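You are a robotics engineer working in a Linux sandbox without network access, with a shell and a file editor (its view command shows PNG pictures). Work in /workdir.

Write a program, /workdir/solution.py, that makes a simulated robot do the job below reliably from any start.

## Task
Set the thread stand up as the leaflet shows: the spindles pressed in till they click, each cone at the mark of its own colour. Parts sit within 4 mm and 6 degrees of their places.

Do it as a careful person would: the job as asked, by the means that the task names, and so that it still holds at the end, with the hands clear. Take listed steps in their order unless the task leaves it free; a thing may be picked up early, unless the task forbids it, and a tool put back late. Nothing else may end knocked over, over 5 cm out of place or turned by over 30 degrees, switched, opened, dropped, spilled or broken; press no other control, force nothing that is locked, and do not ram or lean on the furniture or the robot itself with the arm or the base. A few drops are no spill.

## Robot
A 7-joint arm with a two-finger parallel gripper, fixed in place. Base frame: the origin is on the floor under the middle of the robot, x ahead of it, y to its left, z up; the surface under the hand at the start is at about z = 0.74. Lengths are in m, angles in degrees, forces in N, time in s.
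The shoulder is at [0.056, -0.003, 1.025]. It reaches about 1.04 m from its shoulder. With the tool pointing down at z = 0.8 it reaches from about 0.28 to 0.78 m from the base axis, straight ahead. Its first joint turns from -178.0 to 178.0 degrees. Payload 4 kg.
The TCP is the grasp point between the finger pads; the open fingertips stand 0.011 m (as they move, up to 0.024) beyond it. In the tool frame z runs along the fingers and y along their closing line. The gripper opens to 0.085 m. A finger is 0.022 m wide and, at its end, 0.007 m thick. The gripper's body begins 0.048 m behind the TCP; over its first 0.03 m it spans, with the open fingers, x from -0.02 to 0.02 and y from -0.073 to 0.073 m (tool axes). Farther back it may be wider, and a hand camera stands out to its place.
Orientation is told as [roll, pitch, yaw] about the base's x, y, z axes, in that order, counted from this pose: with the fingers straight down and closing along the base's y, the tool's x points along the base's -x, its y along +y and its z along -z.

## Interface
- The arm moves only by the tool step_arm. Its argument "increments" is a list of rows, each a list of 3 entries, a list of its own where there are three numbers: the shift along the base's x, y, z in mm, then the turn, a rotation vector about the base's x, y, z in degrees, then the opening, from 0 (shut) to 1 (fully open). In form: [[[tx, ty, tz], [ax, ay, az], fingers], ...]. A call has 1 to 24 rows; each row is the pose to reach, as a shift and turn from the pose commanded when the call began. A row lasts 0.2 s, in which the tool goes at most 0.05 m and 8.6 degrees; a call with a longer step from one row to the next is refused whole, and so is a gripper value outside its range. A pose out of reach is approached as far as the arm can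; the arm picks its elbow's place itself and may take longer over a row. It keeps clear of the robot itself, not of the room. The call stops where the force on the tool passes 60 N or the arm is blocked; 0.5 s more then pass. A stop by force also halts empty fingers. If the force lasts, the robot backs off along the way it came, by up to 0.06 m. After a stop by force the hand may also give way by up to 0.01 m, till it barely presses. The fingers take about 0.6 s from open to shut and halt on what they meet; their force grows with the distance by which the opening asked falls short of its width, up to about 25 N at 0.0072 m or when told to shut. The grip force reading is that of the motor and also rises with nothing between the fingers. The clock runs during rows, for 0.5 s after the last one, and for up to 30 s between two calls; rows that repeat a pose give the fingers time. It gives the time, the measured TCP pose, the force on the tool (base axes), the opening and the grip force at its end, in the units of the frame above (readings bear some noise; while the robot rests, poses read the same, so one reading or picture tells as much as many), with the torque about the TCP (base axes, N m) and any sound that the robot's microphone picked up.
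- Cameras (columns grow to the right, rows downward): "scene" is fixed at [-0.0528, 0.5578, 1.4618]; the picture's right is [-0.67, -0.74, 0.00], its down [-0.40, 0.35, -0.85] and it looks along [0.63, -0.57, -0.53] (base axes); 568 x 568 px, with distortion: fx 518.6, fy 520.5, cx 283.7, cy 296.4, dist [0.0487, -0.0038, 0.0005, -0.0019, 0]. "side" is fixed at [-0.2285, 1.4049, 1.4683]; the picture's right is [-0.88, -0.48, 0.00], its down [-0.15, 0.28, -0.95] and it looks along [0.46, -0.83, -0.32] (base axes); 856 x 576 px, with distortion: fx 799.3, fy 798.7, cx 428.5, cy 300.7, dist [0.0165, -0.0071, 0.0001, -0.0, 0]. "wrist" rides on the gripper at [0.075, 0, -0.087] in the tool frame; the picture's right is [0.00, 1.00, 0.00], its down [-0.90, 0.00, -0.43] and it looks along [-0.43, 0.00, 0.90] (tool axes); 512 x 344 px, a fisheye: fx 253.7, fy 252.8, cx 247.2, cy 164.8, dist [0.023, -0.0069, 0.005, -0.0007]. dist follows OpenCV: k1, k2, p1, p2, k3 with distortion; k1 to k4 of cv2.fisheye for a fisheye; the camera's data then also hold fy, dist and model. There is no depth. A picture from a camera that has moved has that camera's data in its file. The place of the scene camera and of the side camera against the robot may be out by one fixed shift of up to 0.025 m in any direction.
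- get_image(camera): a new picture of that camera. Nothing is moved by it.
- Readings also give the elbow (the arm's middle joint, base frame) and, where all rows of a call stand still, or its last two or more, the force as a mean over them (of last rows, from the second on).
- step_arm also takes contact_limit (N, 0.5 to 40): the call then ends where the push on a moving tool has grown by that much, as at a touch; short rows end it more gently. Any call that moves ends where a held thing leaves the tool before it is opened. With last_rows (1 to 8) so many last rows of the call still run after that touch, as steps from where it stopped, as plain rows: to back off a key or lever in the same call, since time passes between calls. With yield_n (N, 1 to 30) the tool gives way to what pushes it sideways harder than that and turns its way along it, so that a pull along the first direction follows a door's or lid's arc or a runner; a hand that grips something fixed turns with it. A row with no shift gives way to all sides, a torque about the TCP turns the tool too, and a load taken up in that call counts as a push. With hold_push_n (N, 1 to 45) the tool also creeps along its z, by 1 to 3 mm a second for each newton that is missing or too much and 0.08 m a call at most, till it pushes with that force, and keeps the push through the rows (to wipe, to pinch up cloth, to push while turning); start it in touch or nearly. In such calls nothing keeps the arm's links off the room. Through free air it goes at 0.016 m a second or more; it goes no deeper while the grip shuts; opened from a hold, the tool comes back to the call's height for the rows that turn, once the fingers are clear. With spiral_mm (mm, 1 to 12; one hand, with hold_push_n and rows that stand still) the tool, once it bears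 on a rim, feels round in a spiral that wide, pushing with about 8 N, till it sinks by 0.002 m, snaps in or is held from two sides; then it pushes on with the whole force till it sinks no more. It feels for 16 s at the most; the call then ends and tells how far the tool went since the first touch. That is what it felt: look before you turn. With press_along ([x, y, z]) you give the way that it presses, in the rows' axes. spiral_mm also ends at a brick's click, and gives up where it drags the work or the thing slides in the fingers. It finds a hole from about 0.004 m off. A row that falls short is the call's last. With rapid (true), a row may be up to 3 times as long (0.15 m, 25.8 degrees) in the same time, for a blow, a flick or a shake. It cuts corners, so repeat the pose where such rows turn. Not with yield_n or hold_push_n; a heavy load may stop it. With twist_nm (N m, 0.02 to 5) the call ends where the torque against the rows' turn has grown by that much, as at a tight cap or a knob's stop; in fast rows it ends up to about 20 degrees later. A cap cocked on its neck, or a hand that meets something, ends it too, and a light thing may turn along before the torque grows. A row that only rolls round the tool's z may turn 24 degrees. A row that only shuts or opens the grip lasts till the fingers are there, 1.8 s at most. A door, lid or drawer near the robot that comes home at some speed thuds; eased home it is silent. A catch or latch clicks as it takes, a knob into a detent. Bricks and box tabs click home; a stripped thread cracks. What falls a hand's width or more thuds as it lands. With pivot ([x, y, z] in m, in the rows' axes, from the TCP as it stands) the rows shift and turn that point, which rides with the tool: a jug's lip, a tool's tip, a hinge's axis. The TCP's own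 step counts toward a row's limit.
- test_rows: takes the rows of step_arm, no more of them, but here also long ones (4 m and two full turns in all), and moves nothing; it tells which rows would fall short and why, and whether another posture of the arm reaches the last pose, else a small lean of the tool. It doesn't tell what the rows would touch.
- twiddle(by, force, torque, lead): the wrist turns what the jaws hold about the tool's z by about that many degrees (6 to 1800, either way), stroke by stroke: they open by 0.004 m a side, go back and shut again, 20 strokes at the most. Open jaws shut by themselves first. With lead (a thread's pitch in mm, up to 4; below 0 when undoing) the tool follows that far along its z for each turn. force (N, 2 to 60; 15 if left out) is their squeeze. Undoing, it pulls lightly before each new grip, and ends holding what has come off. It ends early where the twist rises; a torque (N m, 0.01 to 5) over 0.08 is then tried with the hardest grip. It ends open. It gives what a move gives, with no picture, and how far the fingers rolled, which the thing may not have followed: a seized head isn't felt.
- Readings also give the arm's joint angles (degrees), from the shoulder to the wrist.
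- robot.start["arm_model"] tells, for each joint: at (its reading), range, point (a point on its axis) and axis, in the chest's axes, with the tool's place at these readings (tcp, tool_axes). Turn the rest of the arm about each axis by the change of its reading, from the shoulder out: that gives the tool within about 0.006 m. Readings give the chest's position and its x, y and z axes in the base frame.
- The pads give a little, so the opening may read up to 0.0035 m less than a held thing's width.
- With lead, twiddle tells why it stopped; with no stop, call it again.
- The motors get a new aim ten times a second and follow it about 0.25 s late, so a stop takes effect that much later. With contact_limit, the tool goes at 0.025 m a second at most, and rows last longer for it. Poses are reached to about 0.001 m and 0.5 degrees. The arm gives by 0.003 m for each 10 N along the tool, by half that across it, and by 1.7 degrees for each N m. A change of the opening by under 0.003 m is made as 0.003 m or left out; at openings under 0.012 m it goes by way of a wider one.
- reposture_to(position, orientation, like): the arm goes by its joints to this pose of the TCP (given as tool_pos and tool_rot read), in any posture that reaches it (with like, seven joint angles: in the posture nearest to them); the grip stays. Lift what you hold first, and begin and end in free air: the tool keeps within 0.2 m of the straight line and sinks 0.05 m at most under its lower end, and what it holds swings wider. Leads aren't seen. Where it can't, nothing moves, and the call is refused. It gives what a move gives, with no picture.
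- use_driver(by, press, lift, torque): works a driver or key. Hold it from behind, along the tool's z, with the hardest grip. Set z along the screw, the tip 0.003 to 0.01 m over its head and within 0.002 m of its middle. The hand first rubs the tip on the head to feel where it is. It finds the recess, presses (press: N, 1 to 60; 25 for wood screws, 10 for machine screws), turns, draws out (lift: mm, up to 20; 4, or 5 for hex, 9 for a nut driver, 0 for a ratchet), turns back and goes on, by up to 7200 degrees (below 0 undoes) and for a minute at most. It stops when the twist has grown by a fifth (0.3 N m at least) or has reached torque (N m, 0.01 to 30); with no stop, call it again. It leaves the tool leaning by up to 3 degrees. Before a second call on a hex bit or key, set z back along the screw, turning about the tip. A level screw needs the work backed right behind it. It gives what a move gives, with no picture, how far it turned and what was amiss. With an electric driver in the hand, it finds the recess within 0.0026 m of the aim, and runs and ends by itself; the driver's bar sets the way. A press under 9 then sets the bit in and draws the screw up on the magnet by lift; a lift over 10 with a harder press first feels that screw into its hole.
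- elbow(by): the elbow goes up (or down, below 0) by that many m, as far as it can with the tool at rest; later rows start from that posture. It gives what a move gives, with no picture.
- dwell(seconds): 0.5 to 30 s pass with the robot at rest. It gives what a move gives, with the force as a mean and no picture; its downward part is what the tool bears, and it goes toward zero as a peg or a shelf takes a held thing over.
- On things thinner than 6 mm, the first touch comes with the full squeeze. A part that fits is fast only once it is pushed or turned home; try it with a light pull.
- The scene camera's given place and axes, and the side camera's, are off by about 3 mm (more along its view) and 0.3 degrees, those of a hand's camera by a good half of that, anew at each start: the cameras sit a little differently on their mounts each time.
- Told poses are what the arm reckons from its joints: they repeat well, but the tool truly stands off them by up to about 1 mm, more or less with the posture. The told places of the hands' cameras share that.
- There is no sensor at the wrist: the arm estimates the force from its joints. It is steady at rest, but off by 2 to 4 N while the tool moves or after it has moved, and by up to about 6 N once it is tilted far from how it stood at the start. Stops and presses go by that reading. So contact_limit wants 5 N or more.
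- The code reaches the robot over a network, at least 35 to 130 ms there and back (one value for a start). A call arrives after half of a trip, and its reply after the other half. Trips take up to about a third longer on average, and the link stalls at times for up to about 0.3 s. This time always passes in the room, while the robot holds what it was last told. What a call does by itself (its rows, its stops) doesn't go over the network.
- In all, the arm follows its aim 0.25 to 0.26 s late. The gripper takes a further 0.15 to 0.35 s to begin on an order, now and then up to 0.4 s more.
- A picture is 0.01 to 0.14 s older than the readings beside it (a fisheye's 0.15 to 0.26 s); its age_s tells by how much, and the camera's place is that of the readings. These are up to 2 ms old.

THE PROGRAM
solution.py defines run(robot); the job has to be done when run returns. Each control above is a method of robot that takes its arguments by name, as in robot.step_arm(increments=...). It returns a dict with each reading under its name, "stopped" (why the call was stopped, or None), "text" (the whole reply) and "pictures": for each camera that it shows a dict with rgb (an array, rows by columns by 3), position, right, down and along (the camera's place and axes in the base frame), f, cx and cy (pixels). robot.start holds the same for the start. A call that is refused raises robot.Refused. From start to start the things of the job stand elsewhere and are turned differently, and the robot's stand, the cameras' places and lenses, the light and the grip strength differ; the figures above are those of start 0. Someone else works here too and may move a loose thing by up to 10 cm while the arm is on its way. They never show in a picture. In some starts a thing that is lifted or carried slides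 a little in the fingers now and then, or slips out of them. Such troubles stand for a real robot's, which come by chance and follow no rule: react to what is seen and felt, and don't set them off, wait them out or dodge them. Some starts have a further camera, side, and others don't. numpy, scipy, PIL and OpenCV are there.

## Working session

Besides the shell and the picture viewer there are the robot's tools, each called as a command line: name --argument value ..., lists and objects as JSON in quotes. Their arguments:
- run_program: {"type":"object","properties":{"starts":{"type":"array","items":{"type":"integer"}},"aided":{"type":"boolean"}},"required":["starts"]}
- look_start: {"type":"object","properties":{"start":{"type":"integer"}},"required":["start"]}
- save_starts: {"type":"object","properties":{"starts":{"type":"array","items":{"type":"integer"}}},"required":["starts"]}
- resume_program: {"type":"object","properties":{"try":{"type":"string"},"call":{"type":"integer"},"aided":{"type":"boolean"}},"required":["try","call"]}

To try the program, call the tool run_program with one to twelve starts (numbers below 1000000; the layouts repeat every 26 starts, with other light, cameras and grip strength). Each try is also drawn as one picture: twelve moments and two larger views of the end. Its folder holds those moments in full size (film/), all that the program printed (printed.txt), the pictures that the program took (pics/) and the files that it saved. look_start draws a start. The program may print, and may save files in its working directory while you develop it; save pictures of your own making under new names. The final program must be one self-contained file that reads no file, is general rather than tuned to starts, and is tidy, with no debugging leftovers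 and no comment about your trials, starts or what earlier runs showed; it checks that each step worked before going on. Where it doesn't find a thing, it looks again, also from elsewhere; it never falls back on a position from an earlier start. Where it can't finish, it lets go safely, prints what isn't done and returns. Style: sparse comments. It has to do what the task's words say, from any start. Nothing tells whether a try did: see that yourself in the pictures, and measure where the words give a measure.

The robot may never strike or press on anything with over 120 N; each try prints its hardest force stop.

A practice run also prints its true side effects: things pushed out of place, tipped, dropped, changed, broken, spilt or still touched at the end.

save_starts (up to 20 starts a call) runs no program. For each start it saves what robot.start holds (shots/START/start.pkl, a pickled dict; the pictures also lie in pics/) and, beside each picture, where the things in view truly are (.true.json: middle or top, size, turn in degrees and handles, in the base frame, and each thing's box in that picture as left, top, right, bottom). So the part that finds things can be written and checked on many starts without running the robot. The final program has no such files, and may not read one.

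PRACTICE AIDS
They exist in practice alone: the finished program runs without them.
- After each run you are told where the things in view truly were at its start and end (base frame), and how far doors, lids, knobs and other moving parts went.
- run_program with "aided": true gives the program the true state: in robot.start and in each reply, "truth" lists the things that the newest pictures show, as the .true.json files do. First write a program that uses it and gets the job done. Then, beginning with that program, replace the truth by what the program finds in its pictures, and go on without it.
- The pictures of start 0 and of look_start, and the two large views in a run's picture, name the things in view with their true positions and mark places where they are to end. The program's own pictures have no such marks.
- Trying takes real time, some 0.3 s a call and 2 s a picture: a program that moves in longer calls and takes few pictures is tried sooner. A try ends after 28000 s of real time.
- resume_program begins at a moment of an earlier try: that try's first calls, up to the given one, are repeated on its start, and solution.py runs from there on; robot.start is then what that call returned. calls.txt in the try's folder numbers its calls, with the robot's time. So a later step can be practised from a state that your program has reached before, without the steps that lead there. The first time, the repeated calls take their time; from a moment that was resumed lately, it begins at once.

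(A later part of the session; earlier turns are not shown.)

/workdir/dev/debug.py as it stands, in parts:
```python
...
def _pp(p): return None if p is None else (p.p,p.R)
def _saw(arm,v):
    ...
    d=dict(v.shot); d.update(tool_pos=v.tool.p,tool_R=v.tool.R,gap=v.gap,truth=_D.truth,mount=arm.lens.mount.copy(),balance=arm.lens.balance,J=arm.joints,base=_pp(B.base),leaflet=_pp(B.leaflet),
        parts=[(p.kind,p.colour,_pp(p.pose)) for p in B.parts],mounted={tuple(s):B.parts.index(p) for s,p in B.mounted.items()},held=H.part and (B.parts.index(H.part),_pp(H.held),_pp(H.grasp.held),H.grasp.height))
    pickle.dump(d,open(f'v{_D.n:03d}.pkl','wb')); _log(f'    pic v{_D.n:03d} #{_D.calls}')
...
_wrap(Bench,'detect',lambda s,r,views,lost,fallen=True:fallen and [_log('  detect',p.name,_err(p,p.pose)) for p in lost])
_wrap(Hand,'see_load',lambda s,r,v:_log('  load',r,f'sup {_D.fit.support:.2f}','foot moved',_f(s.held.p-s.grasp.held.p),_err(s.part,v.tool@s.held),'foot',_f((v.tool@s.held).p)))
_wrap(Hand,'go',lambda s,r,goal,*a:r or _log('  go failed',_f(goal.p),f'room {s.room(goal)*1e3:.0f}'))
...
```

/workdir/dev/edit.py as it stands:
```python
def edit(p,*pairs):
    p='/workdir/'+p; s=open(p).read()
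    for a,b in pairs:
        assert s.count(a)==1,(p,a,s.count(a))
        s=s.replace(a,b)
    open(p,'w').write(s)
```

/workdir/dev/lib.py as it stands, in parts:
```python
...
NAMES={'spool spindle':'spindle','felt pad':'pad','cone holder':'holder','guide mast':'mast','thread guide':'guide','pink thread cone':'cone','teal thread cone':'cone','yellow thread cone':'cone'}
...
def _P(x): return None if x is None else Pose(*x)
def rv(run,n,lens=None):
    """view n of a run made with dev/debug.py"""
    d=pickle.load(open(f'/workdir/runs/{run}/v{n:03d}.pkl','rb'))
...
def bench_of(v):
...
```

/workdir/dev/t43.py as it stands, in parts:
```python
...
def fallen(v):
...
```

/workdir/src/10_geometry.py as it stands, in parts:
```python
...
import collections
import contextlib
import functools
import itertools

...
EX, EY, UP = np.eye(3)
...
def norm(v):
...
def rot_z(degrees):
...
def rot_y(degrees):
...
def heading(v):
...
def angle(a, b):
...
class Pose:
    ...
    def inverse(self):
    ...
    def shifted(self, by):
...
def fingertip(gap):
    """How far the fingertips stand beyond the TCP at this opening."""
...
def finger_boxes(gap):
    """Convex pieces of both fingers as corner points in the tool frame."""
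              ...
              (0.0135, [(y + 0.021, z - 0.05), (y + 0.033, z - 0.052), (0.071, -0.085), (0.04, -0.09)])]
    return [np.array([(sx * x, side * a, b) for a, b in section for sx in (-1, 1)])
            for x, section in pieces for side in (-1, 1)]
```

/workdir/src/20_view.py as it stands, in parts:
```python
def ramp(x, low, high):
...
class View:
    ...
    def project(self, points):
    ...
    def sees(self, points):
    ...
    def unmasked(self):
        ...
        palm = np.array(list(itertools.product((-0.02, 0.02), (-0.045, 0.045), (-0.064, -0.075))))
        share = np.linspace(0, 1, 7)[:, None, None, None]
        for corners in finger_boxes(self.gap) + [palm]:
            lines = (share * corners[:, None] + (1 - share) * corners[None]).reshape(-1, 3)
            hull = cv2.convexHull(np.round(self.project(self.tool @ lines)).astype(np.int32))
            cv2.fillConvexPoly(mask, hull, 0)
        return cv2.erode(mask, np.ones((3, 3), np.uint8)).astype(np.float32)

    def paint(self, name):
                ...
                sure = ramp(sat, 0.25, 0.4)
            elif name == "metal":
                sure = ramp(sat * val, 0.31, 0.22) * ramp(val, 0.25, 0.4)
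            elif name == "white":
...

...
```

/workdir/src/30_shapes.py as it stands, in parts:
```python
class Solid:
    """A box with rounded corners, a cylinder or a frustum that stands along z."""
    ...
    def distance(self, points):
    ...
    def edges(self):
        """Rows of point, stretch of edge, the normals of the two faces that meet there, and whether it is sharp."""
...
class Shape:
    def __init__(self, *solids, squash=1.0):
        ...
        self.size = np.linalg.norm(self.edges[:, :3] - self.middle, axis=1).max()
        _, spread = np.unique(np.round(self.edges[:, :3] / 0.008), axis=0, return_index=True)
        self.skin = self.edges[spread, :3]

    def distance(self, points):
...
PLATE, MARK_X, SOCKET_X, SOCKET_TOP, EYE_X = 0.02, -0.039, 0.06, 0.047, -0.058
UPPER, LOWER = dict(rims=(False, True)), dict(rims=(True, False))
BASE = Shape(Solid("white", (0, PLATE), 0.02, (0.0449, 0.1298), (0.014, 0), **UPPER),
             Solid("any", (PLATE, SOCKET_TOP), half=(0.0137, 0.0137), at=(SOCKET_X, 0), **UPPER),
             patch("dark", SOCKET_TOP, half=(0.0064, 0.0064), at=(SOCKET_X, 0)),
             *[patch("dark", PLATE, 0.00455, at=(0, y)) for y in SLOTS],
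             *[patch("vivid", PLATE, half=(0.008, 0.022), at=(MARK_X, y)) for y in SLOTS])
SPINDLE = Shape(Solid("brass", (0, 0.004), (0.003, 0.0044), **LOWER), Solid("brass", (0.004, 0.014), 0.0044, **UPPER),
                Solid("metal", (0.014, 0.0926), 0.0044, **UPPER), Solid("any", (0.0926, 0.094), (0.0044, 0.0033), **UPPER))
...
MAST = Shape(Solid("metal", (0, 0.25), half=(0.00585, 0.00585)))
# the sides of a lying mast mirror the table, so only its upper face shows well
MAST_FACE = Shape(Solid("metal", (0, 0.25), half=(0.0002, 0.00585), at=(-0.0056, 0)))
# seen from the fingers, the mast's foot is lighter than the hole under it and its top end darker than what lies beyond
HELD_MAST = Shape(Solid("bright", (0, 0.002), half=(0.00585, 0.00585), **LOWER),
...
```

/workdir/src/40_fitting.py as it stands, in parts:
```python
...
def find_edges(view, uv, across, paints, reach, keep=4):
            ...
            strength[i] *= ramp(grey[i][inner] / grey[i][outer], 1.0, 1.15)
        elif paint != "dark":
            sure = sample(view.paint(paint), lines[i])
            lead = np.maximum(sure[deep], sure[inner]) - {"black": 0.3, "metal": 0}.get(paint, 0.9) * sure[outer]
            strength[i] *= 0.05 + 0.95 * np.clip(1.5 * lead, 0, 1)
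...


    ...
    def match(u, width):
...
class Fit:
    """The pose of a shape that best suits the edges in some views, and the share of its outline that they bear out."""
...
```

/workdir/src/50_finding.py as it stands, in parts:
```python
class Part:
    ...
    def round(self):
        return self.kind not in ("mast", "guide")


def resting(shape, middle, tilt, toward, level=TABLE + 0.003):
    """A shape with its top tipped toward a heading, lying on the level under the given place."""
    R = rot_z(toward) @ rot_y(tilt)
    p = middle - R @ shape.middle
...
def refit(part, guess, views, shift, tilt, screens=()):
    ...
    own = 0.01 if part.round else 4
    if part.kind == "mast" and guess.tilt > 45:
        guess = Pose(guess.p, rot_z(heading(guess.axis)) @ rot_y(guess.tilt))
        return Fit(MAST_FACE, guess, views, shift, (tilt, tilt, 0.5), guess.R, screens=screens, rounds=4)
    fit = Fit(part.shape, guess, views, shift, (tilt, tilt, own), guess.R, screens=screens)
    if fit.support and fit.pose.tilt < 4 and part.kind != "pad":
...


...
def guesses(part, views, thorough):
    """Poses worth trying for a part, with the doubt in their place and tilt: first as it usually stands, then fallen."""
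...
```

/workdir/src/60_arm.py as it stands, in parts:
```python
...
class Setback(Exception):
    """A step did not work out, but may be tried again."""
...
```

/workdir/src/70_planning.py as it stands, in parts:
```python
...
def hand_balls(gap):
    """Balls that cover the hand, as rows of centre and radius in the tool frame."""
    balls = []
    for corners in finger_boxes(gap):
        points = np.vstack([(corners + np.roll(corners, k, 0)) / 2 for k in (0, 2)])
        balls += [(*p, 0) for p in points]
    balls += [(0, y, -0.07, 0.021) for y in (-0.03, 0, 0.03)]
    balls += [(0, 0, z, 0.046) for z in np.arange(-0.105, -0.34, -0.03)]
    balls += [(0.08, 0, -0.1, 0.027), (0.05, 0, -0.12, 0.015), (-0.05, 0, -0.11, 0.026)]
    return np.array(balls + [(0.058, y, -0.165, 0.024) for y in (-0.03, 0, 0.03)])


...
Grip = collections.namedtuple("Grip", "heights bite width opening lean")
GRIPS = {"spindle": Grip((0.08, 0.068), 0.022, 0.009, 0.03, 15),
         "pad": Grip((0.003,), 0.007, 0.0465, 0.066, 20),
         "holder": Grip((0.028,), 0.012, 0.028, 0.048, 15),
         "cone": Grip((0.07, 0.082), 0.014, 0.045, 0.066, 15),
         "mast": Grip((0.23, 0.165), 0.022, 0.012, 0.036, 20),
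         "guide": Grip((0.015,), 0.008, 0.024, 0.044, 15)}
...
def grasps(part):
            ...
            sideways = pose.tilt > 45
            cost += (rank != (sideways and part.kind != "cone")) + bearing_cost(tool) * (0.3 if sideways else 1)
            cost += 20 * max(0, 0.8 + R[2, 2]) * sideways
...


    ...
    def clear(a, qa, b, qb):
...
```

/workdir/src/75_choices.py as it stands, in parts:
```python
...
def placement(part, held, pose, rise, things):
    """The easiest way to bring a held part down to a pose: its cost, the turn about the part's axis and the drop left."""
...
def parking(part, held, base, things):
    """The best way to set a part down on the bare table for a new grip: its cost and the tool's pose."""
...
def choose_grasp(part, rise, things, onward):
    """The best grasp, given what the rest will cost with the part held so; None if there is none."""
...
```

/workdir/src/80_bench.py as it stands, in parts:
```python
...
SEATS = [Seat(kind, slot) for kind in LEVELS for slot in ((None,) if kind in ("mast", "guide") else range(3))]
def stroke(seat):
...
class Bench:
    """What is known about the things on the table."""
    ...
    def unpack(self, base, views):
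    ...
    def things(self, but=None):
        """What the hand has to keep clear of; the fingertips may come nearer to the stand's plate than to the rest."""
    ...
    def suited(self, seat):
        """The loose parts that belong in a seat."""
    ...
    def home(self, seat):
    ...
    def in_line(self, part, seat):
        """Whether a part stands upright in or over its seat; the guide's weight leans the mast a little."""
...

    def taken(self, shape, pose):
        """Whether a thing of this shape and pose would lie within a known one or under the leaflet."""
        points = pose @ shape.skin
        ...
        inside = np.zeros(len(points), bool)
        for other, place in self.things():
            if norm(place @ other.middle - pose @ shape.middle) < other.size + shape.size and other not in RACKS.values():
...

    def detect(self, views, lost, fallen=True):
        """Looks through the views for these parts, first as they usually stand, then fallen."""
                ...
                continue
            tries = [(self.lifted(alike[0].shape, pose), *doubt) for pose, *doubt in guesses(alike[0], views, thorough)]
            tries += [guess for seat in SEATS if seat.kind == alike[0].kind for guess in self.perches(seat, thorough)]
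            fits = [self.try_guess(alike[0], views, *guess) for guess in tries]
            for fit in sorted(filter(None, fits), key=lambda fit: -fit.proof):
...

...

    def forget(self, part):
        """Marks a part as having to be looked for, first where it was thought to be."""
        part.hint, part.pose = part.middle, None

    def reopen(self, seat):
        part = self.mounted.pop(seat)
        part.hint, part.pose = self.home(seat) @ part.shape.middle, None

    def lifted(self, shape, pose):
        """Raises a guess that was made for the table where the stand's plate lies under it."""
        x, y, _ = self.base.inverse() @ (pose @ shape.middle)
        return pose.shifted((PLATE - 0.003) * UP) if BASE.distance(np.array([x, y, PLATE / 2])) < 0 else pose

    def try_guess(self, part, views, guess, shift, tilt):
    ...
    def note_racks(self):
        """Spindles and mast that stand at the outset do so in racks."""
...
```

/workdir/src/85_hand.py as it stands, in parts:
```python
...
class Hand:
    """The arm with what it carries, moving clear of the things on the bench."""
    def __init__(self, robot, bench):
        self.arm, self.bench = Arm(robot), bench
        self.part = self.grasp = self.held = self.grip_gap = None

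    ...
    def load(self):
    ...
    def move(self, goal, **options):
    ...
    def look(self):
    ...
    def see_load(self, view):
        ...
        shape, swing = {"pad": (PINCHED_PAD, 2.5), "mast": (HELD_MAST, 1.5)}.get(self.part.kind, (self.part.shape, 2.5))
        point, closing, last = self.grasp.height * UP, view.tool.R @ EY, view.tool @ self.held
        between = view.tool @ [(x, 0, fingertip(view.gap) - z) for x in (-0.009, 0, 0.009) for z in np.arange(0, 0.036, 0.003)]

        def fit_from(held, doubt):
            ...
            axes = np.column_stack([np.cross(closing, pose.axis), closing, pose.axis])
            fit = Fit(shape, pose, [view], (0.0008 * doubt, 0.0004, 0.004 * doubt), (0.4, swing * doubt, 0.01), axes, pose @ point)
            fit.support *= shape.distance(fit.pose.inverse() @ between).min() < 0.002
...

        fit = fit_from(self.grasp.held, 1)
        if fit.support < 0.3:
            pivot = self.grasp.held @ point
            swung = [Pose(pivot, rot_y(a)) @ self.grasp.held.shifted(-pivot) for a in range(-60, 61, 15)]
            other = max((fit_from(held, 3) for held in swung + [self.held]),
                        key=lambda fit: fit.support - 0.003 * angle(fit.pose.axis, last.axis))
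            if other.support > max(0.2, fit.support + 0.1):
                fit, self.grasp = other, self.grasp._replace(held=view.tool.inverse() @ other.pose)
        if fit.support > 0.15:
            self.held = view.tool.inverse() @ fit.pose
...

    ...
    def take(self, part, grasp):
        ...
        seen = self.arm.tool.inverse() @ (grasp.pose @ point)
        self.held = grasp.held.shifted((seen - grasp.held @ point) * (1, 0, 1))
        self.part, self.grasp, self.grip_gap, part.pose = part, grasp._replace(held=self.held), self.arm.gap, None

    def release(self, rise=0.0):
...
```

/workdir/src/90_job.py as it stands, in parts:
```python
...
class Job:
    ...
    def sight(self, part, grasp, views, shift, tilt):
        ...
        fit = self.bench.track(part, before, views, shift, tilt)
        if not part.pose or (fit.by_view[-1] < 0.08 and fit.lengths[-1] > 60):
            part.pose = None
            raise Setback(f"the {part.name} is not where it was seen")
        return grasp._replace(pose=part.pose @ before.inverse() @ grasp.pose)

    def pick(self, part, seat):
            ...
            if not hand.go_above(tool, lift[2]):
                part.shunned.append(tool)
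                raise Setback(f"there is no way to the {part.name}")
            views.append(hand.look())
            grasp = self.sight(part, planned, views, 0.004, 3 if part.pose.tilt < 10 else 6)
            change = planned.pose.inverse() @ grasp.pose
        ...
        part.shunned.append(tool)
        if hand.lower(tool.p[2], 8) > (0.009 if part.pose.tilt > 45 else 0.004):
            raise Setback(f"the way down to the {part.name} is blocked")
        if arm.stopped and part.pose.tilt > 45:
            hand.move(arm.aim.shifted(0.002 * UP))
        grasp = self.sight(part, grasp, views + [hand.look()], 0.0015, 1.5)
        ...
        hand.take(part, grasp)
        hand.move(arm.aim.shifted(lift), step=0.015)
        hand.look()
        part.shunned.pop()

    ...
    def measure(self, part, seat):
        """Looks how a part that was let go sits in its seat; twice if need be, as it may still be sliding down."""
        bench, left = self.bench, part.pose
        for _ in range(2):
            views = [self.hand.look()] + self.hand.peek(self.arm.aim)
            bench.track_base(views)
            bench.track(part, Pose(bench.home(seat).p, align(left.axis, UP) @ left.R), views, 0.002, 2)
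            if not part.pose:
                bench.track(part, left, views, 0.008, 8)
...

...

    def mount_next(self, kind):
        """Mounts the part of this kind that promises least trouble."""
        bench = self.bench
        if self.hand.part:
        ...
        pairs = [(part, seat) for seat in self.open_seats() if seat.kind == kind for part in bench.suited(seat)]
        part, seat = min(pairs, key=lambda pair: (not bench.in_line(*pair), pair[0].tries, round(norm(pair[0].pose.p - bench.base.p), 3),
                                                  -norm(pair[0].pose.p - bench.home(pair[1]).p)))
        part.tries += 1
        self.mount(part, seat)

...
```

```bash
cd /workdir && cp -r src /tmp/src_before && python3 - <<'E'
import sys; sys.path.insert(0,'dev')
from edit import edit
edit('src/10_geometry.py',('import contextlib\n','import contextlib\nimport copy\n'),
('''    return [np.array([(sx * x, side * a, b) for a, b in section for sx in (-1, 1)])
            for x, section in pieces for side in (-1, 1)]
''','''    return [np.array([(sx * x, side * a, b) for a, b in section for sx in (-1, 1)])
            for x, section in pieces for side in (-1, 1)]


def filled(corners):
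    """Points along all lines between the corners."""
    share = np.linspace(0, 1, 7)[:, None, None, None]
    return (share * corners[:, None] + (1 - share) * corners[None]).reshape(-1, 3)


def thinned(points, spacing):
    return points[np.unique(np.round(points / spacing), axis=0, return_index=True)[1]]
'''))
edit('src/20_view.py',('''        share = np.linspace(0, 1, 7)[:, None, None, None]
        for corners in finger_boxes(self.gap) + [palm]:
            lines = (share * corners[:, None] + (1 - share) * corners[None]).reshape(-1, 3)
            hull = cv2.convexHull(np.round(self.project(self.tool @ lines)).astype(np.int32))
            cv2.fillConvexPoly(mask, hull, 0)
        return cv2.erode(mask, np.ones((3, 3), np.uint8)).astype(np.float32)
''','''        return self.blanked(mask, [self.tool @ filled(corners) for corners in finger_boxes(self.gap) + [palm]], 3)

    def blanked(self, mask, bodies, rim):
        for points in bodies:
            cv2.fillConvexPoly(mask, cv2.convexHull(np.round(self.project(points)).astype(np.int32)), 0)
        return cv2.erode(mask, np.ones((rim, rim), np.uint8)).astype(np.float32)

    def beside(self, things):
        """A copy of this view that shows nothing where these things are."""
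        bodies = [points[self.sees(points)] for points in (pose @ shape.skin for shape, pose in things)]
        view = copy.copy(self)
        view.free, view.maps = self.free * self.blanked(np.ones(self.free.shape, np.uint8), filter(len, bodies), 9), {}
        return view
'''),
('''            elif name == "metal":
''','''            elif name in ("metal", "bright"):
'''))
edit('src/30_shapes.py',('''        _, spread = np.unique(np.round(self.edges[:, :3] / 0.008), axis=0, return_index=True)
        self.skin = self.edges[spread, :3]
''','''        self.skin = thinned(self.edges[:, :3], 0.008)
'''),
('''# the sides of a lying mast mirror the table, so only its upper face shows well
MAST_FACE = Shape(Solid("metal", (0, 0.25), half=(0.0002, 0.00585), at=(-0.0056, 0)))
''','''# the sides of a lying rod mirror the table, so only its upper face or the glint along it shows well
LYING = {"mast": [Shape(Solid("metal", (0, 0.25), half=(0.0002, 0.00585), at=(-0.0056, 0)))],
         "spindle": [SPINDLE, Shape(Solid("brass", (0, 0.004), (0.003, 0.004), **LOWER), Solid("brass", (0.004, 0.014), 0.004, **UPPER),
                                    Solid("bright", (0.014, 0.094), 0.0017, at=(-0.0015, 0), **UPPER))]}
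'''))
edit('src/40_fitting.py',('''        elif paint != "dark":
''','''        if paint != "dark":
'''),('{"black": 0.3, "metal": 0}','{"black": 0.3, "metal": 0, "bright": 0}'))
edit('src/50_finding.py',('''        return self.kind not in ("mast", "guide")
''','''        return self.kind not in ("mast", "guide")

    @property
    def rod(self):
        return self.kind in LYING
'''),
('''    if part.kind == "mast" and guess.tilt > 45:
        guess = Pose(guess.p, rot_z(heading(guess.axis)) @ rot_y(guess.tilt))
        return Fit(MAST_FACE, guess, views, shift, (tilt, tilt, 0.5), guess.R, screens=screens, rounds=4)
''','''    if part.rod and guess.tilt > 45:
        guess = Pose(guess.p, rot_z(heading(guess.axis)) @ rot_y(guess.tilt))
        fits = [Fit(shape, guess, views, shift, (tilt, tilt, own / 8), guess.R, screens=screens, rounds=4) for shape in LYING[part.kind]]
        return max(fits, key=lambda fit: fit.proof)
'''))
edit('src/80_bench.py',('''            tries = [(self.lifted(alike[0].shape, pose), *doubt) for pose, *doubt in guesses(alike[0], views, thorough)]
''','''            # a rod is easily seen in the edges of another one or of a cone
            known = [(part.shape, part.pose) for part in self.parts if part.pose and (part.rod or part.colour)]
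            shown = [view.beside(known) for view in views] if alike[0].rod else views
            tries = [(self.lifted(alike[0].shape, pose), *doubt) for pose, *doubt in guesses(alike[0], shown, thorough)]
'''),('fits = [self.try_guess(alike[0], views, *guess) for guess in tries]','fits = [self.try_guess(alike[0], shown, *guess) for guess in tries]'))
edit('src/70_planning.py',('''    balls = []
    for corners in finger_boxes(gap):
        points = np.vstack([(corners + np.roll(corners, k, 0)) / 2 for k in (0, 2)])
        balls += [(*p, 0) for p in points]
    balls += [(0, y, -0.07, 0.021) for y in (-0.03, 0, 0.03)]
    balls += [(0, 0, z, 0.046) for z in np.arange(-0.105, -0.34, -0.03)]
    balls += [(0.08, 0, -0.1, 0.027), (0.05, 0, -0.12, 0.015), (-0.05, 0, -0.11, 0.026)]
    return np.array(balls + [(0.058, y, -0.165, 0.024) for y in (-0.03, 0, 0.03)])
''','''    pieces = finger_boxes(gap)
    tips, links = (np.vstack([filled(corners) for corners in some]) for some in (pieces[:2], pieces[2:]))
    balls = [(*p, 0) for p in np.vstack(pieces[:2] + [thinned(tips, 0.009)])]
    balls += [(*p, 0.005 * ramp(fingertip(gap) - p[2], 0.02, 0.05)) for p in thinned(links, 0.012)]
    balls += [(0, y, -0.07, 0.023) for y in (-0.03, 0, 0.03)]
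    balls += [(0, 0, z, 0.05) for z in np.arange(-0.105, -0.34, -0.03)]
    balls += [(0.08, 0, -0.1, 0.03), (0.05, 0, -0.12, 0.02), (-0.05, 0, -0.11, 0.03)]
    return np.array(balls + [(0.058, y, -0.165, 0.028) for y in (-0.03, 0, 0.03)])
'''))
E
cat > dev/t46.py <<'E'
exec(open('/workdir/dev/t43.py').read().split("if __name__")[0])
print(len(hand_balls(0.03)),len(hand_balls(0.085)))
# search for the lost spindle in the views of the runs
S=[(11,(19,20,21)),(11,(44,45,46)),(11,range(47,53)),(11,(53,54,55)),(11,(56,57,58)),(13,(19,20,21)),(16,(29,30,31)),(16,(49,50,51)),(16,(53,54,55)),(16,(56,57,58)),(19,(24,25,26)),(19,(56,57,58)),(19,(86,87,88)),(19,range(89,95)),(19,range(97,100)),(19,range(115,118)),(21,(34,35,36))]
for st,N in S:
    V=[rv(f'015_start{st}',n) for n in N]; B=bench_of(V[-1]); lost=[p for p in B.parts if not p.pose]; t0=time.time()
    T=[t for v in V for t in fallen(v)]
    B.detect(V,lost)
    print(st,list(N),[(p.kind,p.pose and (np.round((p.middle-T[0]['centre'])*1e3).tolist() if T else p.middle,round(p.pose.tilt))) for p in lost],'in view',len(T),f'{time.time()-t0:.0f}s')
E
python3 dev/t46.py
```

```text
332 302
11 [19, 20, 21] [('spindle', ([1.0, 4.0, 1.0], 88))] in view 3 10s
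11 [44, 45, 46] [('spindle', ([2.0, 6.0, 2.0], 90))] in view 3 10s
11 [47, 48, 49, 50, 51, 52] [('spindle', None)] in view 6 15s
11 [53, 54, 55] [('spindle', ([-3.0, 0.0, 2.0], 90))] in view 3 10s
11 [56, 57, 58] [('spindle', None)] in view 3 9s
13 [19, 20, 21] [] in view 3 0s
16 [29, 30, 31] [('spindle', ([-1.0, 1.0, -0.0], 89))] in view 3 10s
16 [49, 50, 51] [('spindle', ([-2.0, 2.0, 0.0], 89))] in view 3 9s
16 [53, 54, 55] [('spindle', None)] in view 3 4s
16 [56, 57, 58] [('spindle', ([-2.0, 2.0, 1.0], 91))] in view 3 11s
19 [24, 25, 26] [('spindle', ([2.0, 1.0, -3.0], 89))] in view 3 9s
19 [56, 57, 58] [('spindle', ([-2.0, -0.0, -1.0], 90))] in view 3 11s
19 [86, 87, 88] [('spindle', ([-2.0, -0.0, 2.0], 90))] in view 3 11s
19 [89, 90, 91, 92, 93, 94] [('spindle', None)] in view 6 5s
19 [97, 98, 99] [('spindle', ([-0.0, -0.0, -3.0], 89))] in view 3 12s
19 [115, 116, 117] [('spindle', ([-7.0, 1.0, 5.0], 82))] in view 3 8s
21 [34, 35, 36] [('spindle', ([0.0, -2.0, -1.0], 0))] in view 3 6s
```

```bash
cd /workdir && python3 - <<'E'
import sys; sys.path.insert(0,'dev')
from edit import edit
edit('src/70_planning.py',('Grip((0.08, 0.068), 0.022','Grip((0.08, 0.068, 0.052, 0.036), 0.022'),
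('cost += (rank != (sideways and part.kind != "cone")) +','cost += abs(rank - (sideways and part.kind != "cone")) +'))
edit('src/80_bench.py',('''    def taken(self, shape, pose):
''','''    def taken(self, shape, pose, but=None):
'''),('for other, place in self.things():','for other, place in self.things(but):'),
('''    def forget(self, part):
        """Marks a part as having to be looked for, first where it was thought to be."""
        part.hint, part.pose = part.middle, None
''','''    def forget(self, part):
        """Marks a part as having to be looked for, first where it was thought to be."""
        part.hint, part.pose = part.middle, None

    def on_stand(self, point):
        x, y, _ = self.base.inverse() @ point
        return BASE.distance(np.array([x, y, PLATE / 2])) < 0
'''),
('''        x, y, _ = self.base.inverse() @ (pose @ shape.middle)
        return pose.shifted((PLATE - 0.003) * UP) if BASE.distance(np.array([x, y, PLATE / 2])) < 0 else pose
''','''        return pose.shifted((PLATE - 0.003) * UP) if self.on_stand(pose @ shape.middle) else pose
'''))
edit('src/85_hand.py',('self.part = self.grasp = self.held = self.grip_gap = None','self.part = self.held = self.gripped = self.pivot = self.grip_gap = None'),
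('''        point, closing, last = self.grasp.height * UP, view.tool.R @ EY, view.tool @ self.held
''','''        closing, last = view.tool.R @ EY, view.tool @ self.held
'''),('axes, pose @ point)','axes, view.tool @ self.pivot)'),
('''        fit = fit_from(self.grasp.held, 1)
        if fit.support < 0.3:
            pivot = self.grasp.held @ point
            swung = [Pose(pivot, rot_y(a)) @ self.grasp.held.shifted(-pivot) for a in range(-60, 61, 15)]
            other = max((fit_from(held, 3) for held in swung + [self.held]),
                        key=lambda fit: fit.support - 0.003 * angle(fit.pose.axis, last.axis))
            if other.support > max(0.2, fit.support + 0.1):
                fit, self.grasp = other, self.grasp._replace(held=view.tool.inverse() @ other.pose)
''','''        fit = fit_from(self.gripped, 1)
        slid = [self.gripped @ Pose(by * UP) for by in ((0, -0.015, -0.03, 0.015) if self.part.rod else (0,))]
        if fit.support < 0.3:
            swung = [Pose(self.pivot, rot_y(a)) @ held.shifted(-self.pivot) for held in slid for a in range(-60, 61, 15)]
            others = [fit_from(held, 3) for held in swung + [self.held]]
        else:
            others = [fit] + [fit_from(held, 1) for held in slid[1:]]
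        other = max(others, key=lambda fit: fit.support - 0.003 * angle(fit.pose.axis, last.axis))
        if other.support > max(0.2, fit.support + 0.1):
            fit, self.gripped = other, view.tool.inverse() @ other.pose
'''),
('''        self.held = grasp.held.shifted((seen - grasp.held @ point) * (1, 0, 1))
        self.part, self.grasp, self.grip_gap, part.pose = part, grasp._replace(held=self.held), self.arm.gap, None
''','''        self.held = self.gripped = grasp.held.shifted((seen - grasp.held @ point) * (1, 0, 1))
        self.part, self.pivot, self.grip_gap, part.pose = part, self.held @ point, self.arm.gap, None

    def lift(self, height):
        """Raises what was just taken; on the stand gently, so that a part that is fast does not take the stand along."""
        start, name = self.arm.aim, self.part.name
        if not self.bench.on_stand((start @ self.held).p):
            self.move(start.shifted(height * UP), step=0.015)
        elif not self.move(start.shifted(height * UP), contact_limit=8):
            self.move(start)
            self.release()
            raise Setback(f"the {name} does not come free")
        self.look()
'''))
edit('src/90_job.py',('''        if not part.pose or (fit.by_view[-1] < 0.08 and fit.lengths[-1] > 60):
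            part.pose = None
''','''        unseen = not part.pose or (fit.by_view[-1] < 0.08 and fit.lengths[-1] > 60)
        if unseen or (part.rod and self.bench.taken(part.shape, part.pose, but=part)):
            part.pose = None
            self.bench.voids.append((part.name, part.hint))
'''),
('''                part.shunned.append(tool)
                raise Setback(f"there is no way to the {part.name}")
''','''                part.shunned.append(tool)
                self.bench.forget(part)
                raise Setback(f"there is no way to the {part.name}")
'''),
('''        if hand.lower(tool.p[2], 8) > (0.009 if part.pose.tilt > 45 else 0.004):
            raise Setback(f"the way down to the {part.name} is blocked")
        if arm.stopped and part.pose.tilt > 45:
''','''        lying = part.pose.tilt > 45
        hand.lower(tool.p[2] - 0.004 * (lying and part.rod), 8)
        if arm.tool.p[2] - tool.p[2] > (0.009 if lying else 0.004):
            raise Setback(f"the way down to the {part.name} is blocked")
        if arm.stopped and lying:
'''),
('''        hand.move(arm.aim.shifted(lift), step=0.015)
        hand.look()
''','''        hand.lift(lift[2])
'''),
('''        bench, left = self.bench, part.pose
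        for _ in range(2):
''','''        bench, left = self.bench, part.pose
        if part.kind == "spindle" and self.arm.clicked:
            part.pose = bench.home(seat)
            return
        for _ in range(2):
'''),
('''        part, seat = min(pairs, key=lambda pair: (not bench.in_line(*pair), pair[0].tries, round(norm(pair[0].pose.p - bench.base.p), 3),
                                                  -norm(pair[0].pose.p - bench.home(pair[1]).p)))
''','''        part, seat = min(pairs, key=lambda pair: self.urgency(*pair))
'''),
('''    def mount_next(self, kind):
''','''    def urgency(self, part, seat):
        """First what is in its seat or has fallen on the stand, then what gave least trouble, the nearest part to the farthest seat."""
        bench = self.bench
        return (not bench.in_line(part, seat), part.tries - 3 * bench.on_stand(part.middle),
                round(norm(part.pose.p - bench.base.p), 3), -norm(part.pose.p - bench.home(seat).p))

    def mount_next(self, kind):
'''),('''        """Mounts the part of this kind that promises least trouble."""
''',''))
edit('dev/debug.py',('_pp(H.grasp.held),H.grasp.height)','_pp(H.gripped),(H.gripped.inverse()@H.pivot)[2])'),('s.held.p-s.grasp.held.p','s.held.p-s.gripped.p'))
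E
cat > dev/t47.py <<'E'
exec(open('/workdir/dev/lib.py').read())
# in-hand fits on logged views: python t47.py run n...
class FA: pass
def hand_of(v):
    B=bench_of(v); H=Hand.__new__(Hand); H.bench=B; h=v.shot['held']; H.part=B.parts[h[0]]; H.held=H.gripped=_P(h[2]); H.pivot=H.held@(h[3]*UP)
    H.arm=FA(); H.arm.gap=H.grip_gap=v.gap; return H
_FI=Fit.__init__; ALL=[]
def _fi(s,*a,**k): _FI(s,*a,**k); ALL.append(s)
Fit.__init__=_fi
if __name__=='__main__':
  for run in sys.argv[1:]:
    for f in sorted(glob.glob(f'/workdir/runs/{run}/v*.pkl')):
        d=pickle.load(open(f,'rb'))
        if not d['held'] or d['parts'][d['held'][0]][0] not in('spindle','mast') or d['gap']<0.004: continue
        v=rv(run,int(f[-7:-4])); H=hand_of(v); ALL.clear(); t0=time.time(); H.see_load(v); m=(v.tool@H.held)@H.part.shape.middle
        T=[t for t in v.truth if NAMES.get(t['name'])==H.part.kind]
        if not T: continue
        t=min(T,key=lambda t:norm(m-t['centre'])); e=(m-t['centre'])*1e3; S=[x.support for x in ALL]
        if norm(e)>4 or max(S[1:])>S[0]: print(run[-7:],v.name,H.part.kind,'sup',np.round(S[:4],2),'n',len(S),'max %.2f'%max(S),'err',np.round(e),'tilt %.0f/%s'%((v.tool@H.held).tilt,t.get('tilt')),'%.1fs'%(time.time()-t0))
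E
python3 dev/t47.py 015_start11 015_start16 015_start19 015_start13 014_start7 014_start10 014_start12 014_start17 014_start18 014_start32 014_start34 014_start40
```

```text
start11 v017 spindle sup [0.5  0.59 0.58 0.45] n 4 max 0.59 err [ 1. -0. 32.] tilt 1/0 0.1s
start16 v025 spindle sup [0.54 0.61 0.71 0.39] n 4 max 0.71 err [-3.  1.  1.] tilt 0/0 0.1s
start16 v026 spindle sup [0.02 0.13 0.12 0.08] n 38 max 0.22 err [ 8. 14. 60.] tilt 30/21 0.7s
start16 v027 spindle sup [0.07 0.12 0.08 0.09] n 38 max 0.15 err [ 8. 12. 22.] tilt 1/27 0.8s
start19 v020 spindle sup [0.51 0.57 0.57 0.38] n 4 max 0.57 err [ 1.  0. 30.] tilt 2/1 0.1s
start19 v021 spindle sup [0.01 0.03 0.03 0.05] n 38 max 0.10 err [ 8. 11. 29.] tilt 1/17 0.7s
start19 v022 spindle sup [0.01 0.02 0.01 0.03] n 38 max 0.08 err [11. 15. 27.] tilt 2/25 0.7s
start19 v123 spindle sup [0.02 0.02 0.02 0.03] n 38 max 0.15 err [ 0. -7. 15.] tilt 1/12 0.8s
start19 v124 spindle sup [0.16 0.12 0.18 0.09] n 38 max 0.29 err [ 6. -1. 20.] tilt 8/5 0.8s
start13 v199 mast sup [0.51 0.57 0.54 0.53] n 4 max 0.57 err [ 0. -4. -9.] tilt 93/85 0.0s
start13 v200 mast sup [0.57 0.57 0.58 0.58] n 4 max 0.58 err [ 0.  1. -8.] tilt 88/90 0.0s
start13 v206 mast sup [0.41 0.42 0.37 0.4 ] n 4 max 0.42 err [ 0. -1. -3.] tilt 87/90 0.0s
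_start7 v034 spindle sup [0.56 0.46 0.42 0.49] n 4 max 0.56 err [ 3.  1. -4.] tilt 1/1 0.1s
start40 v142 mast sup [0.63 0.66 0.53 0.48] n 4 max 0.66 err [1. 0. 0.] tilt 0/0 0.1s
start40 v143 mast sup [0.63 0.65 0.56 0.53] n 4 max 0.65 err [0. 1. 1.] tilt 0/0 0.1s
```

```bash
cd /workdir && python3 - <<'E'
import sys; sys.path.insert(0,'dev')
from edit import edit
edit('src/85_hand.py',('''            others = [fit_from(held, 3) for held in swung + [self.held]]
        else:
            others = [fit] + [fit_from(held, 1) for held in slid[1:]]
''','''            others, margin = [fit_from(held, 3) for held in swung + [self.held]], 0.1
        else:
            others, margin = [fit] + [fit_from(held, 1) for held in slid[1:]], 0.05
'''),('max(0.2, fit.support + 0.1)','max(0.2, fit.support + margin)'))
E
cat > dev/t48.py <<'E'
exec(open('/workdir/dev/lib.py').read())
import re
from multiprocessing import Pool
DN={'spool spindle':'spindle','felt pad':'pad','cone holder':'holder','guide mast':'mast','thread guide':'guide','pink thread cone':'pink cone','teal thread cone':'teal cone','yellow thread cone':'yellow cone'}
def one(run):
    L=open(f'/workdir/runs/{run}/log.txt').read().split('\n'); pics=[]; cal=[]
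    for l in L:
        m=re.match(r' +pic v(\d+)',l)
        if m: pics.append(int(m[1]))
        if l.startswith('calib'): cal.append(len(pics))
        if len(cal)==2: break
    ref=rv(run,cal[1]+1); V=[rv(run,n,ref.lens) for n in range(1,cal[0]+2)]; B0=bench_of(ref); B=Bench(); B.unpack(B0.base,V); B.leaflet=B0.leaflet
    t0=time.time(); B.detect(V,list(B.parts)); B.note_racks(); s=f'{run} {time.time()-t0:.0f}s'; T=[t for v in V for t in v.truth]; worst=0
    for p in B.parts:
        if not p.pose: s+=f' MISSING {p.name}'; continue
        m=p.pose@(np.array([-0.0285,0,0.012]) if p.kind=='guide' else p.shape.middle); e=min(norm(m-t['centre']) for t in T if DN.get(t['name'])==p.name)*1e3; worst=max(worst,e)
        if e>6: s+=f' OFF {p.name} {e:.0f}'
    s+=f' worst {worst:.1f} |'; t0=time.time()
    for seat in SEATS:
        P=[p for p in B.suited(seat) if p.pose]
        if not P: continue
        p=min(P,key=lambda p:norm(p.pose.p-B.base.p)); th=B.things(but=p)
        g=choose_grasp(p,0,th,lambda held: placement(p,held,B.home(seat),stroke(seat)+HOVER,th)[0]); tag=''
        if not g: g=choose_grasp(p,0,th,lambda held: parking(p,held,B.base,th)[0]); tag='P'
        s+=f" {p.kind[0]}{'L' if p.pose.tilt>20 else ''}{g.lean if g else 'X'}{tag}"+('' if not g or g.height==GRIPS[p.kind].heights[0] else f'h{g.height}')
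        p.pose=B.home(seat); B.mounted[seat]=p
    return s+f' {time.time()-t0:.0f}s'
if __name__=='__main__':
    runs=sorted(os.path.basename(r) for pat in sys.argv[1:] for r in glob.glob('/workdir/runs/'+pat))
    with Pool(4) as P:
        for s in P.imap(one,runs): print(s,flush=True)
E
nproc; OMP_NUM_THREADS=1 timeout 570 python3 dev/t48.py '009_*' '014_*' '015_*'
```

```text
2
009_start0 52s worst 5.5 | s15 s15 s15 p25 p25 p25 h15 h15 h15 c15 c15 c15 m20 g30 79s
009_start1 58s worst 4.3 | s15 s15 s15 p25 p25 p25 h15 h15 h15 c20 c15 c15 m20 g15 74s
009_start14 65s worst 3.9 | s15 s15 s15 p25 p25 p25 h15 h15 h15 c15 cL65 c15 m20 g15 77s
009_start15 61s worst 4.2 | s15 s15 s15 p25 p25 p25 h15 h15 h15 cL60h0.082 c15 c15 m20 g15 77s
009_start20 76s worst 3.1 | s15 s15 s15 p25 p25 p25 h15 h15 h20 c15 cL60 c15 m25 g15 82s
009_start6 74s OFF pink cone 7 worst 7.4 | s15 s15 s15 p25 p25 p25 h15 h15 h15 c15 cL35 c15 m25 g15 79s
009_start8 69s MISSING spindle worst 3.8 | s15 s15 p25 p25 p5 h15 h15 h15 c15 c15 c15 m25 g15 63s
009_start9 70s worst 4.2 | s15 s15 s15 p25 p25 p25 h15 h15 h15 cL60h0.082 c15 c15 m20 g15 75s
014_start10 56s worst 3.9 | s15 s15 s15 p25 p25 p-15 h15 h20 h15 c15 c15 c15 m25 g15 66s
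014_start12 73s worst 4.0 | s15 s15 s15 p25 p25 p25 h15 h15 h15 cL65 c10 c15 m25 g15 86s
014_start17 70s worst 3.5 | s15 s15 s15 p25 p25 p25 h15 h15 h20 c15 cLXP c15 m25 g15 82s
014_start18 100s MISSING holder worst 3.5 | s15 s15 s15 p25 p25 p25 h15 h15 c15 cLXP c15 m25 g15 81s
014_start32 77s worst 5.8 | s15 s15 s15 p20 p25 p-15 h15 h15 h15 c15 cL45 c15 m25 g15 63s
```

```bash
cd /workdir; grep -m14 "detect" runs/009_start8/log.txt | grep -E "spindle|None" | cut -c1-110; grep -m16 "detect" runs/014_start18/log.txt | grep -E "holder" | cut -c1-110; sed -i 's/Pool(4)/Pool(2)/' dev/t48.py; OMP_NUM_THREADS=1 timeout 560 python3 dev/t48.py 014_start34 014_start40 014_start7 '015_*'
```

```text
  detect spindle None
  detect spindle at 514.9,-589.4,791.5 tilt 0.3 ERR 1.9,-0.4,-1.5 truetilt 0
  detect spindle at 501.5,-521.0,790.6 tilt 0.1 ERR 1.5,-1.0,-2.4 truetilt 0
  detect holder None
  detect holder at 676.7,332.6,762.4 tilt 0.1 ERR -0.3,-1.4,0.4 truetilt 0
  detect holder at 570.7,367.3,762.3 tilt 0.1 ERR -0.3,-1.7,0.3 truetilt 0
  detect holder None
  detect holder None
014_start34 24s worst 3.8 | s15 s15 s15 p25 p25 p25 h15 h15 h15 c15 c15 c15 m25 g15 34s
014_start40 36s MISSING yellow cone worst 4.0 | s15 s15 s15 p20 p20 p25 h15 h15 h15 cL60h0.082 c15 m20 g15 35s
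014_start7 26s worst 3.3 | s15 s15 s15 p25 p25 p20 h15 h15 h15 c15 c15 c15 m25 g15 37s
015_start11 27s worst 4.0 | s15 s15 s15 p25 p25 p-20 h15 h15 h15 c15 c15 c15 m20 g15 31s
015_start13 25s worst 5.9 | s15 s15 s15 p25 p25 p5 h20 h20 h15 c15 c15 c15 m25 g15 26s
015_start16 28s worst 2.7 | s15 s15 s15 p25 p25 p25 h15 h15 h15 c15 c15 c15 m20 g15 36s
015_start19 26s MISSING spindle worst 5.3 | s15 s15 p25 p25 p5 h15 h15 h15 c15 c15 c15 m20 g15 30s
015_start21 24s worst 5.4 | s15 s15 s15 p25 p25 p5 h15 h15 h15 c15 c15 c15 m25 g15 28s
```

```bash
cd /workdir && ls && wc -l src/*.py && cat dev/build.sh
```

```text
dev
pics
runs
shots
solution.py
src
start0
tab.py
v
  125 src/10_geometry.py
  141 src/20_view.py
  113 src/30_shapes.py
  126 src/40_fitting.py
  179 src/50_finding.py
  115 src/60_arm.py
  142 src/70_planning.py
   71 src/75_choices.py
  167 src/80_bench.py
  183 src/85_hand.py
  353 src/90_job.py
 1715 total
#!/bin/sh
cd /workdir
if [ "$1" = final ]; then cat src/*.py > solution.py; else cat src/*.py dev/debug.py ${1:+dev/x_$1.py} > solution.py; fi
python3 -c "import ast;ast.parse(open('solution.py').read())" && wc -l solution.py
```

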